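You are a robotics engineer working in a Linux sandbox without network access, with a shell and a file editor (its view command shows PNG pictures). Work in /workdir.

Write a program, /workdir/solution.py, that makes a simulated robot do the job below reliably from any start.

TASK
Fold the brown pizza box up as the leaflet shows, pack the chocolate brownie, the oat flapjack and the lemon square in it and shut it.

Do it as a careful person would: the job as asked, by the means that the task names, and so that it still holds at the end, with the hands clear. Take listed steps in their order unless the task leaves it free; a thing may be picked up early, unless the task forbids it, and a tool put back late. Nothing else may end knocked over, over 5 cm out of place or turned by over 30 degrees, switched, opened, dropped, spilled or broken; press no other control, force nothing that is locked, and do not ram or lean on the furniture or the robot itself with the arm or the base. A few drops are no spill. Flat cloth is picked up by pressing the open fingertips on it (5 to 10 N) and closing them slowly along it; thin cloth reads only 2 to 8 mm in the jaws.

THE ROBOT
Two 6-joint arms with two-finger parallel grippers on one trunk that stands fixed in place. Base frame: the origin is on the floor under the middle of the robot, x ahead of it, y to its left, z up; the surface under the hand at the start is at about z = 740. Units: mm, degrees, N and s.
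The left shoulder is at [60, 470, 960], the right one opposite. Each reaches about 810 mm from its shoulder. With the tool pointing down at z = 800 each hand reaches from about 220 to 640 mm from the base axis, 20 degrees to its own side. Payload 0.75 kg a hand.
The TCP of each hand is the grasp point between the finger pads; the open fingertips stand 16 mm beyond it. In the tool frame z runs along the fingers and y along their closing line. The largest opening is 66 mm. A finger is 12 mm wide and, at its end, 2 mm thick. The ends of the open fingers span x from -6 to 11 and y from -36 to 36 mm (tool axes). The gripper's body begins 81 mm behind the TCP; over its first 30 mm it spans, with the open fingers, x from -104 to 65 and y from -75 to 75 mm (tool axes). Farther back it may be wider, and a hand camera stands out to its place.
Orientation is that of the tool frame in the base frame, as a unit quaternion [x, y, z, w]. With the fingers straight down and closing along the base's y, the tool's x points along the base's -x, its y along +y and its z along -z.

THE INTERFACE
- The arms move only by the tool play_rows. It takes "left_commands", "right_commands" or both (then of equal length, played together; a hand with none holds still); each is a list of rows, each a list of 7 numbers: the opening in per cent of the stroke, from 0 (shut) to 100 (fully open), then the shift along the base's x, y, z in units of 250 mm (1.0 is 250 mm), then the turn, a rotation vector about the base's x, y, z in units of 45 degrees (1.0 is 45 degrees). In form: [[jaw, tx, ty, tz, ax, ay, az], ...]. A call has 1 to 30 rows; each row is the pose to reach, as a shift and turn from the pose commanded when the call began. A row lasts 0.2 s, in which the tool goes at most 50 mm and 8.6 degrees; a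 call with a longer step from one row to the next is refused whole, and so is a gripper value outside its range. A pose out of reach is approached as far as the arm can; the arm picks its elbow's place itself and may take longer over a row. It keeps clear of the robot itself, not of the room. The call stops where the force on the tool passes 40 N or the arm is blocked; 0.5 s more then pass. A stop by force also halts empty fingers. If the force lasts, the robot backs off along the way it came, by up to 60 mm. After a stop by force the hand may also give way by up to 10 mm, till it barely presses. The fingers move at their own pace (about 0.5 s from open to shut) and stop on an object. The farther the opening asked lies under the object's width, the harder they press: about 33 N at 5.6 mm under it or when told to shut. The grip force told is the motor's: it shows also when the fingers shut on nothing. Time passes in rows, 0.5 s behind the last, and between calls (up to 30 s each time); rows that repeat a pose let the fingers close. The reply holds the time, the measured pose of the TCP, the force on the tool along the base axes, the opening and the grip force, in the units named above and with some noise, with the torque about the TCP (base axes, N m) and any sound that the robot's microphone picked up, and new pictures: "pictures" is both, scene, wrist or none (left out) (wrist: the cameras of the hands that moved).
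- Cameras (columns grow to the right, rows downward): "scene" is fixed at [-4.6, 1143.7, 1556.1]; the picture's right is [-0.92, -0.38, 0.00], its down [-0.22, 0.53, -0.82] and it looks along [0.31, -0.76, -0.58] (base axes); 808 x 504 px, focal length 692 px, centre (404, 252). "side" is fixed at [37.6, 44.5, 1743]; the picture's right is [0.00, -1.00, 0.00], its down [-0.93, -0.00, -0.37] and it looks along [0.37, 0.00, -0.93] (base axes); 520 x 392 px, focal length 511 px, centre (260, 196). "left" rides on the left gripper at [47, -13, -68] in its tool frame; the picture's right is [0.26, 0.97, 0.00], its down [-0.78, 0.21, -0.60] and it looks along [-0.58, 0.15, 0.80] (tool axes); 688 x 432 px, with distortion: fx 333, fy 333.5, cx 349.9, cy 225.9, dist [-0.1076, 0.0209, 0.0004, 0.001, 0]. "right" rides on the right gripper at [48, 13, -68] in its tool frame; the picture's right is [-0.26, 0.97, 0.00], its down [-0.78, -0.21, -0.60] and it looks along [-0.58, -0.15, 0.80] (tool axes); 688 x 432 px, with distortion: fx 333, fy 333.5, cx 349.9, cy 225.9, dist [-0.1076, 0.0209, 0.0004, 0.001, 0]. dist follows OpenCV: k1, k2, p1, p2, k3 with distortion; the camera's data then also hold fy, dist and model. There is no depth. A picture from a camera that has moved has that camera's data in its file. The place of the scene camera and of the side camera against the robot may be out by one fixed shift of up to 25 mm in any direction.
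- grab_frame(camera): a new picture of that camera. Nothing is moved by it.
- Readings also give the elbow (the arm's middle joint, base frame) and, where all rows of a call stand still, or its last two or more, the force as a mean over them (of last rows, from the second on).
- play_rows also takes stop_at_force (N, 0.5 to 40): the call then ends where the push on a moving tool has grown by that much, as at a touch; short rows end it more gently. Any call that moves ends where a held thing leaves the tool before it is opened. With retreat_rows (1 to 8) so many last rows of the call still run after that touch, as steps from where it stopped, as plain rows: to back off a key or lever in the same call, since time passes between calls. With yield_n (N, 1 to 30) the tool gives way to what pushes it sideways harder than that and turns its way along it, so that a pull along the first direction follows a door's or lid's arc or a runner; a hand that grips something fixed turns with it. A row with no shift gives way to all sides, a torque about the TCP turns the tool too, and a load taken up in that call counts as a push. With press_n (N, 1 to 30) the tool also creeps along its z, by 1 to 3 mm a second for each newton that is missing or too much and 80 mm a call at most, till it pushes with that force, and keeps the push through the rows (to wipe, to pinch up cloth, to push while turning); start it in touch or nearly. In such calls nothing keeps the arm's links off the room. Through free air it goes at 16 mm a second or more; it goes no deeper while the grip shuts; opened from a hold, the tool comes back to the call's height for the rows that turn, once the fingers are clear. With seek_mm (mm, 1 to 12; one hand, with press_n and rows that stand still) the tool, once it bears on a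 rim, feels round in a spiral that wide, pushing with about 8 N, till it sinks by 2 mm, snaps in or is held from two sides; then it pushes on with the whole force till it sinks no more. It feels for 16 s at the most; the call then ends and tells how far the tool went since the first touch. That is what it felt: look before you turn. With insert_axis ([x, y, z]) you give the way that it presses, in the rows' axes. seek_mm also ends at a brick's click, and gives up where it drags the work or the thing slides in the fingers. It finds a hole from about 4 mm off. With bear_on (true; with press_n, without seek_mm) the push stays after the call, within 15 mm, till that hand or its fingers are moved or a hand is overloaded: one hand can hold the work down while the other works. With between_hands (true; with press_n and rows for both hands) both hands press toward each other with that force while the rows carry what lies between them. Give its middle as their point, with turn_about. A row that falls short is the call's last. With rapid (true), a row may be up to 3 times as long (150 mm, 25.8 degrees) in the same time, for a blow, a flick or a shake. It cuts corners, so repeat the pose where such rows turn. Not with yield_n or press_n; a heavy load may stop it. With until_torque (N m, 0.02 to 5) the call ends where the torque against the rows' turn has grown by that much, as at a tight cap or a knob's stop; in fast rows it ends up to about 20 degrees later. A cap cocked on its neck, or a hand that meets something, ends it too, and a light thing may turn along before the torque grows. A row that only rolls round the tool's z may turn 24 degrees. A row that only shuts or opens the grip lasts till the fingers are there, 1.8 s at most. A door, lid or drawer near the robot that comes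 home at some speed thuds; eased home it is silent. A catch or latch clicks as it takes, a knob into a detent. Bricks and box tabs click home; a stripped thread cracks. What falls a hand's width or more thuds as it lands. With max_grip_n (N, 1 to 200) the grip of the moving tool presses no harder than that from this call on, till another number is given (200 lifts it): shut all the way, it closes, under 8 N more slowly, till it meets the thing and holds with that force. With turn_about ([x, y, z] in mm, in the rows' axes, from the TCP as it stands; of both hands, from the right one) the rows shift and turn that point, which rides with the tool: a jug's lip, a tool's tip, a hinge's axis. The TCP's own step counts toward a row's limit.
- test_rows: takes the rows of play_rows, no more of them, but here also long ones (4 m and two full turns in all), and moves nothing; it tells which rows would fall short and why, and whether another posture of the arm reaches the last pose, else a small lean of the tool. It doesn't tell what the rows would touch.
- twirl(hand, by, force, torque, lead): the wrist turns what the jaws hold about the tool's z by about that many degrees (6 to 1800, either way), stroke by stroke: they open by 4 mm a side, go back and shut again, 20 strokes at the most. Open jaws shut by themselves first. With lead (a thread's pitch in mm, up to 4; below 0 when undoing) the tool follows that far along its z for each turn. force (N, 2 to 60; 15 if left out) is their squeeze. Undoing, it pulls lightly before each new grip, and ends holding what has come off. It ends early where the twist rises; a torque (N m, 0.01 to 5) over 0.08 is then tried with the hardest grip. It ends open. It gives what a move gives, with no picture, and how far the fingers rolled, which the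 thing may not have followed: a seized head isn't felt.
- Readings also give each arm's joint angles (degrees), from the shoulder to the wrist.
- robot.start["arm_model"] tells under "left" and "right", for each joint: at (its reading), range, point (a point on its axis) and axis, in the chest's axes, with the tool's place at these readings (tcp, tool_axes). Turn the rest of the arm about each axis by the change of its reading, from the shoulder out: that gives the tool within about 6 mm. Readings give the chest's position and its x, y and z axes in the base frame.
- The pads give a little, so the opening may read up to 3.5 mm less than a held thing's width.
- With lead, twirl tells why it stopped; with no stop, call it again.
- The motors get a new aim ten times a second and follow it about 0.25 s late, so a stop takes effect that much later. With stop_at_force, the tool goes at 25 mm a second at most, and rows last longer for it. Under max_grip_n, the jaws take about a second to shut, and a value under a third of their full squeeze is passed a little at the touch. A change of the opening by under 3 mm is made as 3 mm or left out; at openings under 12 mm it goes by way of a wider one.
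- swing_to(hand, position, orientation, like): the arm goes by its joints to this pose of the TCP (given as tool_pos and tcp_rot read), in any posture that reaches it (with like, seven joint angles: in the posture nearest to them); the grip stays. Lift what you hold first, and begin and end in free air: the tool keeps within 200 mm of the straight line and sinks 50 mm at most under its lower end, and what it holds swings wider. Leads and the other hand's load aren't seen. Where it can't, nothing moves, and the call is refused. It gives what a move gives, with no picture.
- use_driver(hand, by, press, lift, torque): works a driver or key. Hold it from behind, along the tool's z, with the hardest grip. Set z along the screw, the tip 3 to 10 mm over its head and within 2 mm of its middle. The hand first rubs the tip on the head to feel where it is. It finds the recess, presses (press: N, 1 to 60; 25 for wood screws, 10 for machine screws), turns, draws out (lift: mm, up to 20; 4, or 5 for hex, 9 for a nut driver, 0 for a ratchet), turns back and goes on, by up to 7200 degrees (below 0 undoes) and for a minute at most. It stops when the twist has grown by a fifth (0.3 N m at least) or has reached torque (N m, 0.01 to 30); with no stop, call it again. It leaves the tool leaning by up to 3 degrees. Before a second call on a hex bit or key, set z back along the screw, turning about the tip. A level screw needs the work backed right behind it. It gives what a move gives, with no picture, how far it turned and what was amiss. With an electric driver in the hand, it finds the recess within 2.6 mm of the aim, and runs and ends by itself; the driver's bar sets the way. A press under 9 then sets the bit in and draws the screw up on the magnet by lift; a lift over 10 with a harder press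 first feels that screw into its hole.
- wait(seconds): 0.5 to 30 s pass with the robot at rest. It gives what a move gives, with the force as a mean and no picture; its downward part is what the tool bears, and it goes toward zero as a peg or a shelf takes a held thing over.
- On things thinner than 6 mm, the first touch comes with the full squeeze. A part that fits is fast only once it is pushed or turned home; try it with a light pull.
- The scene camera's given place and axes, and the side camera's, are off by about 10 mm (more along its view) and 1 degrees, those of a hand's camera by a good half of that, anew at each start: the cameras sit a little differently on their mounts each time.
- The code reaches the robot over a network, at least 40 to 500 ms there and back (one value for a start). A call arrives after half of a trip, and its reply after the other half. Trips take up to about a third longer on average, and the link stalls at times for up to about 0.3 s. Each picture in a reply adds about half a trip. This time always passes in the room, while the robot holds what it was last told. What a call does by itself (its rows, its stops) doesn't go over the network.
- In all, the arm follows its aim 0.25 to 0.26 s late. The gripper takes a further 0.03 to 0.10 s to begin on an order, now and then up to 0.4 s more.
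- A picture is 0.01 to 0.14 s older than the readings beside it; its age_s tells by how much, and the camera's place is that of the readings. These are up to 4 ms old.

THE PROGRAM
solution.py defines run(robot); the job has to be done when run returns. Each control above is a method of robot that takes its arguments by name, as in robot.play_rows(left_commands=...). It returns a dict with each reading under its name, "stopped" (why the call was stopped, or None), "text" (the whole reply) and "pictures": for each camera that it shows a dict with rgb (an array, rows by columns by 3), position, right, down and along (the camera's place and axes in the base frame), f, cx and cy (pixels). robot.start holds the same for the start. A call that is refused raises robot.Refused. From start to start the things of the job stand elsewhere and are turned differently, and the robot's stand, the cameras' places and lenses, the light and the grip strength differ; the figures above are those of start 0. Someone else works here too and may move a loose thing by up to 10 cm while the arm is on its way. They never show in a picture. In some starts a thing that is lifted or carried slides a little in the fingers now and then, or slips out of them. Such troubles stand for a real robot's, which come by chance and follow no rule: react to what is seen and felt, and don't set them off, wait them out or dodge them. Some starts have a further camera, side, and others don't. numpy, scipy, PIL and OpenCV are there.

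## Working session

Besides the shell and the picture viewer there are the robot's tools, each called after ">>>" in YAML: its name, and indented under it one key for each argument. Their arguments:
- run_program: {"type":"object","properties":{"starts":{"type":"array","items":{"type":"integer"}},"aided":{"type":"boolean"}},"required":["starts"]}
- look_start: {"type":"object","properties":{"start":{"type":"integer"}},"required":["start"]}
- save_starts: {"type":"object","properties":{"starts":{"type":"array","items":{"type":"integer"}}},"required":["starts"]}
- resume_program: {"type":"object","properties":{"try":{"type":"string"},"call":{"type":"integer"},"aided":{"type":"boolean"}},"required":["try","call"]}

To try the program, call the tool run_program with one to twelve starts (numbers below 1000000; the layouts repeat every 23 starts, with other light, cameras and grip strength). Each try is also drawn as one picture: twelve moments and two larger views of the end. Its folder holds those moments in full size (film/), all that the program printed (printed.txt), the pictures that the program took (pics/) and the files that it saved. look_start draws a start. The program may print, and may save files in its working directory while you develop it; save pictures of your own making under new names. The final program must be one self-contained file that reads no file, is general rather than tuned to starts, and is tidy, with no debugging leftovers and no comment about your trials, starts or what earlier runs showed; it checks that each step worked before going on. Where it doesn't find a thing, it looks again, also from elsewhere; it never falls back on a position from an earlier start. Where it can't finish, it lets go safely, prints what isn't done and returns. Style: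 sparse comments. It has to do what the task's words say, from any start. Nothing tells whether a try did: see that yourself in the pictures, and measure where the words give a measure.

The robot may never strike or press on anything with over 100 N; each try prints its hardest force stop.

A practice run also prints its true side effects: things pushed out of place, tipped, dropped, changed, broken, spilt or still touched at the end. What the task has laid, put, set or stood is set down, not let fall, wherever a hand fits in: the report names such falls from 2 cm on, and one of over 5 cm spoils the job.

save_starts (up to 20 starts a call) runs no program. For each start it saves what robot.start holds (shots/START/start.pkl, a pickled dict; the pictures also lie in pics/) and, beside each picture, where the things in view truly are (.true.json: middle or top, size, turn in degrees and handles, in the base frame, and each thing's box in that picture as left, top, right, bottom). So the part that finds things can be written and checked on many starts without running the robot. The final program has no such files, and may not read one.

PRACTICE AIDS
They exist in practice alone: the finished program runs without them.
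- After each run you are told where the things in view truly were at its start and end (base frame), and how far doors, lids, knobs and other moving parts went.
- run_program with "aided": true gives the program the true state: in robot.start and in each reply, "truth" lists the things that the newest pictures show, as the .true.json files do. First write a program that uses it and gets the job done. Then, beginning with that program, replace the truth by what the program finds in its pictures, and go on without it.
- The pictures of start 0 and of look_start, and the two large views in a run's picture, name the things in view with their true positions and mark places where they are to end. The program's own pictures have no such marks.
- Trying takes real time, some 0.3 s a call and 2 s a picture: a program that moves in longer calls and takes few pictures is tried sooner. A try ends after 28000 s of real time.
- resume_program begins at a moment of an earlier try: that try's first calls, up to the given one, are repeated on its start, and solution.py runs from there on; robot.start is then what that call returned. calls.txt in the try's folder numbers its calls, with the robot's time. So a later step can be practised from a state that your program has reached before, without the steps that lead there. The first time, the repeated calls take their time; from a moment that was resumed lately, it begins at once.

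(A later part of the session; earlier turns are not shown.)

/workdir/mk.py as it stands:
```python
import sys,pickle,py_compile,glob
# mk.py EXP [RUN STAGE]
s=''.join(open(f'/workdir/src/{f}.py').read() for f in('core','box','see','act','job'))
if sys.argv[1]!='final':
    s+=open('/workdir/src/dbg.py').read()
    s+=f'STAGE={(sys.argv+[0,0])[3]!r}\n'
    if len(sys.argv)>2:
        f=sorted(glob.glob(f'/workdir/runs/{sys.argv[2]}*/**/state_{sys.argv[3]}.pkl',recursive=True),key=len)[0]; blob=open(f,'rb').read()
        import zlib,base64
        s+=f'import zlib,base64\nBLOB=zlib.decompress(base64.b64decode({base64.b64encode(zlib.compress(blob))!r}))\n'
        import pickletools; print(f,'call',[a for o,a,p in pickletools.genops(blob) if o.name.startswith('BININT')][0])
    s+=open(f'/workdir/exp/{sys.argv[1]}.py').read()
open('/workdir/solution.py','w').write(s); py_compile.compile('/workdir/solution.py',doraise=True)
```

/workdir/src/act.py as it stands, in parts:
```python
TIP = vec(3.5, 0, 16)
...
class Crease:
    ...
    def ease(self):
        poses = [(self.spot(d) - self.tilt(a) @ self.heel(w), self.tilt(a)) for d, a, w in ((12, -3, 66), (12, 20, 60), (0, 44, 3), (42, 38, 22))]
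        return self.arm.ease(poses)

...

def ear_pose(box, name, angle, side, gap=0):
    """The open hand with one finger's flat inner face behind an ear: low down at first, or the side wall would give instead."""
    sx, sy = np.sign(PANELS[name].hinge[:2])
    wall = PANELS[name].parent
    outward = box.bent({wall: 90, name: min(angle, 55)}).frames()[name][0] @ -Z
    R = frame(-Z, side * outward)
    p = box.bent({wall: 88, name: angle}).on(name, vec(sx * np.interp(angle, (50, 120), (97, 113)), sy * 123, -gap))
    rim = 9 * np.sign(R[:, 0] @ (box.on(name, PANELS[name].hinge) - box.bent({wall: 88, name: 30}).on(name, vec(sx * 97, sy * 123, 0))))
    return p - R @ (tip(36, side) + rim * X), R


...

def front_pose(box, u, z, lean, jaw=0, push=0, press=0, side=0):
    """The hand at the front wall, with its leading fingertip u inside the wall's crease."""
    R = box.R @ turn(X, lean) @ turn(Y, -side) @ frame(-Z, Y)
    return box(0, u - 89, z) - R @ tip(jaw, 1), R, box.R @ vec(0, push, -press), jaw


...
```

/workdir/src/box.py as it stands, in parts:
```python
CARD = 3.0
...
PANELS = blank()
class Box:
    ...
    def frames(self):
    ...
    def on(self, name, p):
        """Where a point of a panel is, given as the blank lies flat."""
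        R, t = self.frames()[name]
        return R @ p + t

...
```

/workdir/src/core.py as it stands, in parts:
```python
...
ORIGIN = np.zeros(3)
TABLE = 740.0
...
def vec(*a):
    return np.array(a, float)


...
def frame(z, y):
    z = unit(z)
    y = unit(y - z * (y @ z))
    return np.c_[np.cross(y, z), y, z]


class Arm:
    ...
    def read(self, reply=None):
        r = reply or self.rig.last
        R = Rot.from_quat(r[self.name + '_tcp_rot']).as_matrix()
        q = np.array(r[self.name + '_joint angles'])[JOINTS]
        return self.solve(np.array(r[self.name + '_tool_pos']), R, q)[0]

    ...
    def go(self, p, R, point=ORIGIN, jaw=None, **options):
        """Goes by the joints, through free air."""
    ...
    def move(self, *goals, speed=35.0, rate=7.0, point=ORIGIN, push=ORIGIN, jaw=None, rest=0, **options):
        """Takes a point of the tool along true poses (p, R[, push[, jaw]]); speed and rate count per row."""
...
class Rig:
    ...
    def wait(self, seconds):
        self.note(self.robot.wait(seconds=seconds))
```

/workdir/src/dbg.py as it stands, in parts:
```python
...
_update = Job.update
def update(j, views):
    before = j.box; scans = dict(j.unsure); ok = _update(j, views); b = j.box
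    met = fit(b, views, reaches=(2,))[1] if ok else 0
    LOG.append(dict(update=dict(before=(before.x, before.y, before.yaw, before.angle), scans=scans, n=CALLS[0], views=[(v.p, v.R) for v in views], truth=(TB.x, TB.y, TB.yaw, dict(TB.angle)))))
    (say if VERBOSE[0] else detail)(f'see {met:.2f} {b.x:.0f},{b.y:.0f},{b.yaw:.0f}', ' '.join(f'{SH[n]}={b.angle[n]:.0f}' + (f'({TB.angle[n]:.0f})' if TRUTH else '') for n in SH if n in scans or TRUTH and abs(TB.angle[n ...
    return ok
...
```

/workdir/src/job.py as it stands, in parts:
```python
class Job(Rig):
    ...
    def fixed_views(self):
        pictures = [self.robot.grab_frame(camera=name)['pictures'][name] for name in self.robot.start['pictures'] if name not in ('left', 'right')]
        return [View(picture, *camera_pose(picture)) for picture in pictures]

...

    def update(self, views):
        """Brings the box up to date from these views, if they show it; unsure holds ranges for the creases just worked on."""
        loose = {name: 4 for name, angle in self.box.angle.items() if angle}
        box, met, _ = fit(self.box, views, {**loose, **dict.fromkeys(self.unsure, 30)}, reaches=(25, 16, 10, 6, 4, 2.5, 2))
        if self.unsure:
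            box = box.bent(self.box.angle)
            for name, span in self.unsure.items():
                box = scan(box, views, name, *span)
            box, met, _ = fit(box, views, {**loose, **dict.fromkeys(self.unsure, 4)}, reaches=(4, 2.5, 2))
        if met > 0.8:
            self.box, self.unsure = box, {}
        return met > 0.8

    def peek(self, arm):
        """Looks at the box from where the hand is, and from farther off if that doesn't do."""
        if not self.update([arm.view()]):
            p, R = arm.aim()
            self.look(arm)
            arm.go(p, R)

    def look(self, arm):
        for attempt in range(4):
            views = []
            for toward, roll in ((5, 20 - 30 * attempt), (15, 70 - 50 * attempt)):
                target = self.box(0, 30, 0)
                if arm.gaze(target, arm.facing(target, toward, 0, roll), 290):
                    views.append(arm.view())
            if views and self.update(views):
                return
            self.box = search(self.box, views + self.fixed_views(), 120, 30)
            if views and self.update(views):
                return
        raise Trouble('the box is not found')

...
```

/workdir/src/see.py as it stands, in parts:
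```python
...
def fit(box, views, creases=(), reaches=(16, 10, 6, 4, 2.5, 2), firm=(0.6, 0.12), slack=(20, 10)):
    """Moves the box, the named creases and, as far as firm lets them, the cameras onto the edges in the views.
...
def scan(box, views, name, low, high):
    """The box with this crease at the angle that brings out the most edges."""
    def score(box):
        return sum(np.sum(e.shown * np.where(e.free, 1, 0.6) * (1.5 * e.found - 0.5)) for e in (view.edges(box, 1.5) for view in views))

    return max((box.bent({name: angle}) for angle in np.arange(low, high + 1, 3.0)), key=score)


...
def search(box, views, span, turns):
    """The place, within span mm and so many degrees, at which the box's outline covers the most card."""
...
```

```bash
cd /workdir; python3 - <<'E'
s=open('/workdir/src/act.py').read()
a=s.index('def ear_pose(');b=s.index('def front_pose(')
s=s[:a]+'''def ear_pose(box, name, angle, side, wall=92):
    sx, sy = np.sign(PANELS[name].hinge[:2])
    R = frame(-Z, box.bent({PANELS[name].parent: 90, name: angle}).frames()[name][0] @ Z * side)
    p = box.bent({PANELS[name].parent: wall, name: angle}).on(name, vec(sx * 119, sy * 124, CARD / 2))
    return vec(*p[:2], TABLE + 30) - R @ TIP, R


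def ear_way(arm, box, name):
    """The room that the joints have in folding an ear, and the way round that gives it."""
    return max((arm.ease([ear_pose(box, name, angle, side) for angle in (0, 50, 100, 156)]), side) for side in (1, -1))


def fold_ear(arm, box, name, dwell):
    """Twists an ear in with the jaws; a push would bend the side wall instead."""
    start, side = box.angle[name], ear_way(arm, box, name)[1]
    p, R = ear_pose(box, name, start, side, box.angle[PANELS[name].parent])
    arm.go(p + 60 * Z, R, jaw=36)
    arm.move((p, R), speed=15)
    arm.move((*ear_pose(box, name, start, side), ORIGIN, 0), speed=4, max_grip_n=200, rest=2)
    arm.move(*[ear_pose(box, name, angle, side) for angle in np.linspace(start, 156, 24)[1:]], rest=1)
    arm.rig.wait(dwell)
    p, R = ear_pose(box, name, 90, side, 86)
    arm.move(*[ear_pose(box, name, angle, side) for angle in np.linspace(150, 96, 9)], (p, R), (p, R, ORIGIN, 26), (p, R), (p + 60 * Z, R), speed=15)


'''+s[b:]
open('/workdir/src/act.py','w').write(s)
s=open('/workdir/src/job.py').read()
a=s.index('    def update(');b=s.index('    def peek(')
s=s[:a]+'''    def update(self, views, guess=None):
        """Brings the box up to date from these views, if they show it; unsure holds ranges for the creases just worked on."""
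        guess = guess or self.box
        bent = [name for name, angle in guess.angle.items() if angle or name in self.unsure]
        for wide in (False, True):
            spans = {**{name: (guess.angle[name] - 24, guess.angle[name] + 24) for name in bent if wide}, **self.unsure}
            box, met, _ = fit(guess, views, {name: 30 if name in spans else 4 for name in bent}, reaches=(25, 16, 10, 6, 4, 2.5, 2))
            if spans:
                box = box.bent({name: guess.angle[name] for name in spans})
                for name in bent * (1 + wide):
                    box = scan(box, views, name, *spans[name]) if name in spans else box
                box, met, _ = fit(box, views, dict.fromkeys(bent, 4), reaches=(4, 2.5, 2))
            if met > (0.8 if wide else 0.9):
                self.box, self.unsure = box, {}
                return True
        return False

'''+s[b:]
s=s.replace('''            if views and self.update(views):
                return
            self.box = search(self.box, views + self.fixed_views(), 120, 30)
            if views and self.update(views):
                return
''','''            if views and (self.update(views) or self.update(views, search(self.box, views, 120, 30))):
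                return
            if attempt:
                self.box = search(self.box, self.fixed_views(), 160, 45)
''')
open('/workdir/src/job.py','w').write(s)
s=open('/workdir/src/dbg.py').read()
s=s.replace("def update(j, views):","def update(j, views, guess=None):").replace("ok = _update(j, views)","ok = _update(j, views, guess)")
open('/workdir/src/dbg.py','w').write(s)
E
python3 mk.py b 072_start16 sides
```

```text
/workdir/runs/072_start16/state_sides.pkl call 148
```

>>> resume_program:
  try: "072_start16"
  call: 148
  aided: true

```text
start 16: the program ran to its end; ended at 976 s after 187 calls; force stops 0; side effects: none; picture: runs/076_start16/film.png
truly, at the start (base frame, mm): brown pizza box middle [361.0, 100.0, 741.0], turned -25.0 degrees; chocolate brownie middle [534.0, -275.0, 758.0], turned -6.0 degrees; brown pizza box inside top [362.0, 102.0, 743.0], turned -25.0 degrees; oat flapjack middle [551.0, -197.0, 757.0], turned -16.0 degrees; lemon square middle [568.0, -118.0, 757.0], turned -9.0 degrees; brown pizza box front wall middle [313.0, -2.0, 741.0], turned to -0.0 degrees (shut 90.0, open 0.0); brown pizza box wall top middle [301.0, -27.0, 741.0], turned to -0.0 degrees (shut 90.0, open 0.0); brown pizza box right side middle [459.0, 54.0, 741.0], turned to 0.0 degrees (shut 90.0, open 0.0); brown pizza box left side middle [263.0, 147.0, 741.0], turned to 0.0 degrees (shut 90.0, open 0.0); brown pizza box inner wall middle [290.0, -51.0, 741.0], turned to 0.0 degrees (shut 90.0, open 0.0); brown pizza box right front ear middle [410.0, -49.0, 741.0], turned to -0.0 degrees (shut 90.0, open 0.0); brown pizza box left front ear middle [214.0, 43.0, 741.0], turned to -0.0 degrees (shut 90.0, open 0.0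); brown pizza box back wall middle [409.0, 203.0, 741.0], turned to -0.0 degrees (shut 90.0, open 0.0); brown pizza box right back ear middle [507.0, 156.0, 741.0], turned to 0.0 degrees (shut 90.0, open 0.0); brown pizza box left back ear middle [311.0, 248.0, 741.0], turned to 0.0 degrees (shut 90.0, open 0.0); brown pizza box lid middle [455.0, 301.0, 741.0], turned to 0.0 degrees (shut 90.0, open 0.0)
truly, at the end (base frame, mm): brown pizza box middle [405.0, 214.0, 742.0], turned 4.0 degrees; chocolate brownie middle [534.0, -275.0, 758.0], turned -6.0 degrees; brown pizza box inside top [405.0, 216.0, 743.0], turned 4.0 degrees; oat flapjack middle [551.0, -197.0, 757.0], turned -16.0 degrees; lemon square middle [568.0, -118.0, 757.0], turned -9.0 degrees; brown pizza box left back ear middle [341.0, 296.0, 767.0], turned to 90.1 degrees (shut 90.0, open 0.0); brown pizza box back wall middle [398.0, 327.0, 742.0], turned to 0.0 degrees (shut 90.0, open 0.0); brown pizza box right back ear middle [461.0, 304.0, 769.0], turned to 89.2 degrees (shut 90.0, open 0.0); brown pizza box lid middle [391.0, 435.0, 741.0], turned to -0.0 degrees (shut 90.0, open 0.0); brown pizza box left lid wing middle [293.0, 432.0, 742.0], turned to 0.0 degrees (shut 90.0, open 0.0); brown pizza box left side middle [320.0, 208.0, 766.0], turned to 85.6 degrees (shut 90.0, open 0.0); brown pizza box right lid wing middle [489.0, 444.0, 742.0], turned to 0.0 degrees (shut 90.0, open 0.0); brown pizza box right side middle [493.0, 220.0, 765.0], turned to 80.8 degrees (shut 90.0, open 0.0); brown pizza box lid flap middle [384.0, 538.0, 742.0], turned to 0.0 degrees (shut 90.0, open 0.0); brown pizza box left front ear middle [354.0, 125.0, 768.0], turned to 90.6 degrees (shut 90.0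, open 0.0); brown pizza box inner wall middle [413.0, 97.0, 802.0], turned to 57.6 degrees (shut 90.0, open 0.0)
truly, parts that move: brown pizza box front wall turns from 90 (shut) to 0 (open) degrees: -0 at the start, -2.4 to 77.8 on the way, 44 at the end; brown pizza box wall top turns from 90 (shut) to 0 (open) degrees: -0 at the start, -0.4 to 34.2 on the way, 14.2 at the end; brown pizza box right side turns from 90 (shut) to 0 (open) degrees: 0 at the start, 0 to 90.7 on the way, 80.8 at the end; brown pizza box left side turns from 90 (shut) to 0 (open) degrees: 0 at the start, 0 to 90 on the way, 85.6 at the end; brown pizza box inner wall turns from 90 (shut) to 0 (open) degrees: 0 at the start, -0.1 to 109.9 on the way, 57.6 at the end; brown pizza box right front ear turns from 90 (shut) to 0 (open) degrees: -0 at the start, -2.8 to 152.5 on the way, 88.2 at the end; brown pizza box left front ear turns from 90 (shut) to 0 (open) degrees: -0 at the start, -7.2 to 155.9 on the way, 90.6 at the end; brown pizza box back wall turns from 90 (shut) to 0 (open) degrees: -0 at the start, -0.9 to 0.5 on the way, 0 at the end
191 see 1.05 402,233,0 LFE=90(92) RFE=87(90) LBE=89(92) RBE=93(91)
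191 == ears box 402,233,0 LS=85 RS=81 LFE=90 RFE=87 LBE=89(92) RBE=93
193 see 1.09 403,231,-0 
202 see 0.96 402,232,-0 WT=-0(0)
211 see 1.00 402,235,0 WT=7(-0) IW=0(12)
219 see 0.95 402,242,-0 WT=10(-0) IW=0(16)
227 see 0.90 402,246,-1 WT=15(-0) IW=0(21) RFE=69(89) LBE=65(91) RBE=69(90)
235 see 0.92 400,253,-1 WT=21(-0) IW=0(28) RFE=69(89) LBE=65(91) RBE=69(90)
243 see 0.00 400,253,-1 WT=21(0) IW=0(57) RFE=69(89) LBE=65(91) RBE=69(90)
247 see 0.96 400,254,-1 WT=35(0) IW=0(57) RFE=71(89) LBE=65(91) RBE=69(90)
258 see 0.00 400,254,-1 WT=35(5) IW=0(57) RFE=71(89) LBE=65(90) RBE=69(90)
262 see 0.94 399,273,-0 WT=30(5) IW=0(57) RFE=69(89) LBE=66(90) RBE=68(90)
273 see 0.00 399,273,-0 WT=30(8) IW=0(57) RFE=69(88) LBE=66(90) RBE=68(89)
277 see 0.93 399,284,-0 WT=32(8) IW=0(57) RFE=69(88) LBE=66(90) RBE=69(89)
288 see 0.00 399,284,-0 WT=32(11) IW=0(58) RFE=69(88) LBE=66(90) RBE=69(89)
292 see 0.94 398,295,-0 WT=33(11) IW=0(58)
303 see 0.00 398,295,-0 WT=33(13) IW=0(58)
307 see 0.98 398,304,0 WT=72(13) IW=0(58)
318 see 1.01 401,211,0 WT=73(13) IW=0(57)
335 see 1.03 406,219,4 FW=36(44) WT=72(14) IW=0(58)
335 == front_wall box 406,219,4 LS=86 RS=81 FW=36(44) WT=72(14) LFE=90 RFE=87 LBE=90 RBE=91
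```

```bash
cd /workdir; ls; ls src src/exp 2>/dev/null; wc -l src/*.py; ls runs | tail -8; cat mk.py
```

```text
__pycache__
dev
exp
mk.py
pics
runs
shots
solution.py
src
start0
tmp
src:
act.py
box.py
core.py
dbg.py
job.py
see.py
  212 src/act.py
  127 src/box.py
  299 src/core.py
   88 src/dbg.py
  284 src/job.py
  213 src/see.py
 1223 total
072_start1
072_start12
072_start16
073_start12
073_start16
074_start16
075_start16
076_start16
import sys,pickle,py_compile,glob
# mk.py EXP [RUN STAGE]
s=''.join(open(f'/workdir/src/{f}.py').read() for f in('core','box','see','act','job'))
if sys.argv[1]!='final':
    s+=open('/workdir/src/dbg.py').read()
    s+=f'STAGE={(sys.argv+[0,0])[3]!r}\n'
    if len(sys.argv)>2:
        f=sorted(glob.glob(f'/workdir/runs/{sys.argv[2]}*/**/state_{sys.argv[3]}.pkl',recursive=True),key=len)[0]; blob=open(f,'rb').read()
        import zlib,base64
        s+=f'import zlib,base64\nBLOB=zlib.decompress(base64.b64decode({base64.b64encode(zlib.compress(blob))!r}))\n'
        import pickletools; print(f,'call',[a for o,a,p in pickletools.genops(blob) if o.name.startswith('BININT')][0])
    s+=open(f'/workdir/exp/{sys.argv[1]}.py').read()
open('/workdir/solution.py','w').write(s); py_compile.compile('/workdir/solution.py',doraise=True)
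```

```bash
cd /workdir; cat src/core.py
```

```text
import re
from collections import namedtuple

import numpy as np
import cv2
from scipy.optimize import least_squares
from scipy.spatial.transform import Rotation as Rot

X, Y, Z = np.eye(3)
ORIGIN = np.zeros(3)
TABLE = 740.0
JOINTS = [0, 1, 3, 4, 5, 6]
STIFF = np.array([1.2, 4.6, 6.0, 1.2, 2.0, 0.5])


class Trouble(Exception):
    pass


def vec(*a):
    return np.array(a, float)


def unit(v):
    return np.asarray(v, float) / np.linalg.norm(v)


def spin(w):
    return cv2.Rodrigues(np.radians(np.asarray(w, float)))[0]


def turn(axis, deg):
    return spin(unit(axis) * deg)


def rotvec(R):
    return Rot.from_matrix(R).as_rotvec(degrees=True)


def frame(z, y):
    z = unit(z)
    y = unit(y - z * (y @ z))
    return np.c_[np.cross(y, z), y, z]


class Arm:
    def __init__(self, rig, name):
        self.rig, self.name = rig, name
        start = rig.robot.start
        m = start['arm_model'][name]
        chest = vec(0, 0, round(start['chest position'][2], -1))
        self.q0 = np.array(m['at'])[JOINTS]
        self.range = np.array(m['range'])[JOINTS]
        self.points = np.array(m['point'])[JOINTS] + chest
        self.axes = np.array([unit(a) for a in np.array(m['axis'])[JOINTS]])
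        self.p0 = np.array(m['tcp']) + chest
        self.R0 = Rot.from_matrix(np.array(m['tool_axes']).T).as_matrix()
        R = Rot.from_quat(start[name + '_tcp_rot']).as_matrix()
        eye, axes = camera_pose(start['pictures'][name])
        self.mount = (eye - start[name + '_tool_pos']) @ R, R.T @ axes
        self.error = np.zeros(15)
        self.jaw, self.laden, self.adrift = 66.0, False, True
        self.slip = np.zeros(6)
        self.push = np.zeros(3)
        self.cmd = self.q = None

    @property
    def offset(self):
        return self.error[:6]

    @property
    def shift(self):
        return self.error[6:9]

    def camera(self, q, error):
        """The camera's true pose, given the errors of the joints, of the shoulder's place and of the camera's mount."""
        p, R, _, _ = self.chain(q + error[:6])
        return p + error[6:9] + R @ (self.mount[0] + error[9:12]), R @ spin(error[12:]) @ self.mount[1]

    def chain(self, q):
        R, t = np.eye(3), np.zeros(3)
        P, A = np.zeros((6, 3)), np.zeros((6, 3))
        for i in range(6):
            P[i], A[i] = R @ self.points[i] + t, R @ self.axes[i]
            Q = spin(A[i] * (q[i] - self.q0[i]))
            R, t = Q @ R, Q @ (t - P[i]) + P[i]
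        return R @ self.p0 + t, R @ self.R0, P, A

    def solve(self, p, R, q):
        q = np.array(q, float)
        for _ in range(30):
            p1, R1, P, A = self.chain(q)
            e = np.r_[p - p1, 3.5 * rotvec(R @ R1.T)]
            if np.abs(e).max() < 0.02:
                break
            J = np.r_[np.cross(A, p1 - P).T * np.pi / 180, 3.5 * A.T]
            d = J.T @ np.linalg.solve(J @ J.T + 0.002 * np.eye(6), e)
            q = np.clip(q + d * min(1, 25 / np.abs(d).max()), *self.range.T)
        return q, np.linalg.norm(e)

    def read(self, reply=None):
        r = reply or self.rig.last
        R = Rot.from_quat(r[self.name + '_tcp_rot']).as_matrix()
        q = np.array(r[self.name + '_joint angles'])[JOINTS]
        return self.solve(np.array(r[self.name + '_tool_pos']), R, q)[0]

    def pose(self):
        p, R, _, _ = self.chain(self.read() + self.offset)
        return p + self.shift, R

    def at(self, point):
        p, R = self.pose()
        return p + R @ point

    def width(self):
        return self.rig.last[self.name + '_grip_width']

    def force(self):
        return np.array(self.rig.last[self.name + '_force'])

    def squeeze(self):
        return self.rig.last[self.name + '_grasp_force']

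    def lead(self, q, slip, push):
        """How far the motors' aims must lie beyond the joints, against weight, friction and a push."""
        p, R, P, A = self.chain(q)
        mass = p - 110 * R[:, 2]
        sag = np.zeros(6)
        sag[1] = (np.cross(A[1], mass - P[1])[2] + np.cross(A[1], P[2] - P[1])[2]) / 800
        sag[2] = np.cross(A[2], mass - P[2])[2] / 600
        friction = vec(0.14, 0.05 + 0.75 * abs(sag[1]), 0.37, 0.2, 0.2, 0.17)
        return sag + friction * slip + self.strain(q, push)

    def strain(self, q, push):
        p, R, P, A = self.chain(q)
        return np.cross(A, p + 16 * R[:, 2] - P) @ push / 1000 / STIFF

    def sync(self):
        """Makes the commanded pose a known one, which after a stop it is only roughly; needs free air."""
        if self.adrift:
            p, R, _, _ = self.chain(self.read())
            p = p + 8 * Z
            self.rig.note(self.rig.robot.swing_to(hand=self.name, position=list(p), orientation=list(Rot.from_matrix(R).as_quat()),
                                                  like=list(self.rig.last[self.name + '_joint angles'])))
            self.cmd, self.q, self.adrift = (p, R), self.read() + self.offset, False
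            self.slip, self.push = np.zeros(6), np.zeros(3)

    def aim(self, point=ORIGIN):
        p, R, _, _ = self.chain(self.q)
        return p + self.shift + R @ point, R

    def posture(self, p, R):
        """The joints for a pose, with the elbow up and the wrist not flipped; None if there are none."""
        p = p - self.shift
        d = p - 200 * R[:, 2] - self.points[1]
        if np.linalg.norm(d) > 603:
            return None
        q = vec(-np.degrees(np.arctan2(d[1], d[0])), 20, 70, 0, 70, 0)
        S = self.chain(q)[1].T @ R
        q[5] = (np.degrees(np.arctan2(S[0, 1] - S[1, 0], S[0, 0] + S[1, 1])) + 180) % 360 - 180
        q, miss = self.solve(p, R, q)
        return q if miss < 0.5 and q[4] > 0 else None

    def ease(self, poses):
        """The least room, in degrees, that the joints have along these poses; below 0 if the arm can't follow."""
        q = self.posture(*poses[0])
        if q is None:
            return -1
        room = 90
        for p, R in poses:
            q1, miss = self.solve(p - self.shift, R, q)
            if miss > 0.5 or np.abs(q1 - q).max() > 70:
                return -1
            q = q1
            room = min(room, *(q - self.range[:, 0] - 3), *(self.range[:, 1] - q - 3), 2 * q[4] - 16)
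        return room

    def go(self, p, R, point=ORIGIN, jaw=None, **options):
        """Goes by the joints, through free air."""
        self.sync()
        q = self.posture(p - R @ point, R)
        if q is None:
            raise Trouble(f'the {self.name} hand cannot reach {p.round()}')
        n = int(np.abs((q - self.q) / (4, 4, 5, 7, 6, 7.5)).max()) + 2
        steps = [(self.q + (q - self.q) * t, ORIGIN, self.jaw if jaw is None else jaw) for t in np.arange(1, n + 1) / n]
        return self.follow(steps, **options)

    def move(self, *goals, speed=35.0, rate=7.0, point=ORIGIN, push=ORIGIN, jaw=None, rest=0, **options):
        """Takes a point of the tool along true poses (p, R[, push[, jaw]]); speed and rate count per row."""
        (p, R), f, q = self.aim(point), self.push, self.q
        jaw = self.jaw if jaw is None else jaw
        steps = []
        for goal in goals:
            p1, R1 = goal[0], R if goal[1] is None else goal[1]
            f1 = goal[2] if len(goal) > 2 else push
            j0, jaw = jaw, goal[3] if len(goal) > 3 else jaw
            w = rotvec(R1 @ R.T)
            n = int(np.ceil(max(1e-3, np.linalg.norm(p1 - p) / speed, np.linalg.norm(w) / rate, np.linalg.norm(f1 - f) / 3)))
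            for t in np.arange(1, n + 1) / n:
                Rt = spin(w * t) @ R
                q, miss = self.solve(p + (p1 - p) * t - Rt @ point - self.shift, Rt, q)
                if miss > 2:
                    raise Trouble(f'the {self.name} hand cannot reach {p1.round()}')
                steps.append((q, f + (f1 - f) * t, j0 + (jaw - j0) * t))
            p, R, f = p1, R1, f1
        return self.follow(steps + steps[-1:] * rest, **options)

    def follow(self, steps, **options):
        poses = []
        for q, push, jaw in steps:
            self.slip = np.clip(self.slip + (q - self.q + self.strain(q, push - self.push)) / 0.15, -1, 1)
            self.q, self.push = q, push
            poses.append((*self.chain(q - self.offset + self.lead(q, self.slip, self.push))[:2], jaw))
        return self.play(poses, **options)

    def play(self, poses, pictures='none', **options):
        p, R = self.cmd
        rows = []
        for p1, R1, jaw in poses:
            w = rotvec(R1 @ R.T)
            n = int(np.ceil(max(1e-3, np.linalg.norm(p1 - p) / 49, np.linalg.norm(w) / 8.4)))
            rows += [(p + (p1 - p) * k / n, spin(w * k / n) @ R, jaw) for k in range(1, n + 1)]
            p, R = p1, R1
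        while rows:
            p, R = self.cmd
            part = rows[:30]
            commands = [[float(np.clip(j / 0.66, 0, 100)), *((a - p) / 250), *(rotvec(B @ R.T) / 45)] for a, B, j in part]
            reply = self.rig.note(self.rig.robot.play_rows(
                **{self.name + '_commands': commands}, pictures=pictures if len(rows) <= 30 else 'none', **options))
            self.cmd, self.jaw, stop = part[-1][:2], part[-1][2], reply['stopped']
            if stop:
                self.adrift = True
                self.other().restore()
            if stop and 'left the tool' in stop and not self.laden:
                self.cmd = self.chain(self.read())[:2]
                return self.play(rows[int(re.search(r'row (\d+)', stop)[1]) - 1:], pictures, **options)
            short = [v for k, v in reply.items() if 'out of reach' in k]
            if stop or short:
                self.cmd, self.q, self.push, self.adrift = self.chain(self.read())[:2], self.read() + self.offset, ORIGIN, True
                raise Trouble(f'the {self.name} hand was stopped: {stop or short[0]}')
            rows = rows[30:]
        return reply

    def facing(self, p, toward=0, aside=0, roll=0):
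        """The tool at p, tipped toward its shoulder and aside; at no roll the camera is on the shoulder's side."""
        out = unit((p - self.points[1]) * (1, 1, 0))
        across = np.cross(Z, out)
        return spin(aside * out - toward * across) @ frame(-Z, across) @ turn(Z, roll)

    def snap(self):
        self.sync()
        reply = self.grip(66, rows=1, pictures='wrist')
        return self.read(), reply['pictures'][self.name]

    def view(self, shot=None):
        q, picture = shot or self.snap()
        return View(picture, *self.camera(q, self.error), self.name)

    def gaze(self, target, R, height):
        """Brings the camera to where the target shows between the fingers, or as near to there as the arm gets."""
        ray = R @ self.mount[1] @ vec(0, -0.25, 1)
        ideal = target + ray * height / min(ray[2], -0.6) - R @ self.mount[0]
        ideal[2] = max(ideal[2], TABLE + height - 90)
        home = vec(380, 0.55 * self.points[1][1], ideal[2])
        for t in np.arange(0, 1.01, 0.1):
            p = ideal + t * (home - ideal)
            if 310 < p[0] < 570 and self.ease([(p, R)]) > 0:
                self.go(p, R, jaw=66)
                return True
        return False

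    def park(self):
        p = vec(340, 0.8 * self.points[1][1], TABLE + 280)
        self.go(p, self.facing(p), jaw=66)

    def other(self):
        return self.rig.left if self is self.rig.right else self.rig.right

    def restore(self):
        """A stop makes both hands' commanded poses the measured ones; this takes up the former one again."""
        aim, self.cmd, self.adrift = self.cmd, self.chain(self.read())[:2], True
        self.play([(*aim, self.jaw)])

    def grip(self, jaw, rows=2, **options):
        return self.play([(*self.cmd, jaw)] * rows, **options)


class Rig:
    def __init__(self, robot):
        self.robot, self.last = robot, robot.start
        self.arms = self.left, self.right = Arm(self, 'left'), Arm(self, 'right')

    def note(self, reply):
        if 'left_tool_pos' in reply:
            self.last = reply
        return reply

    def wait(self, seconds):
        self.note(self.robot.wait(seconds=seconds))
```

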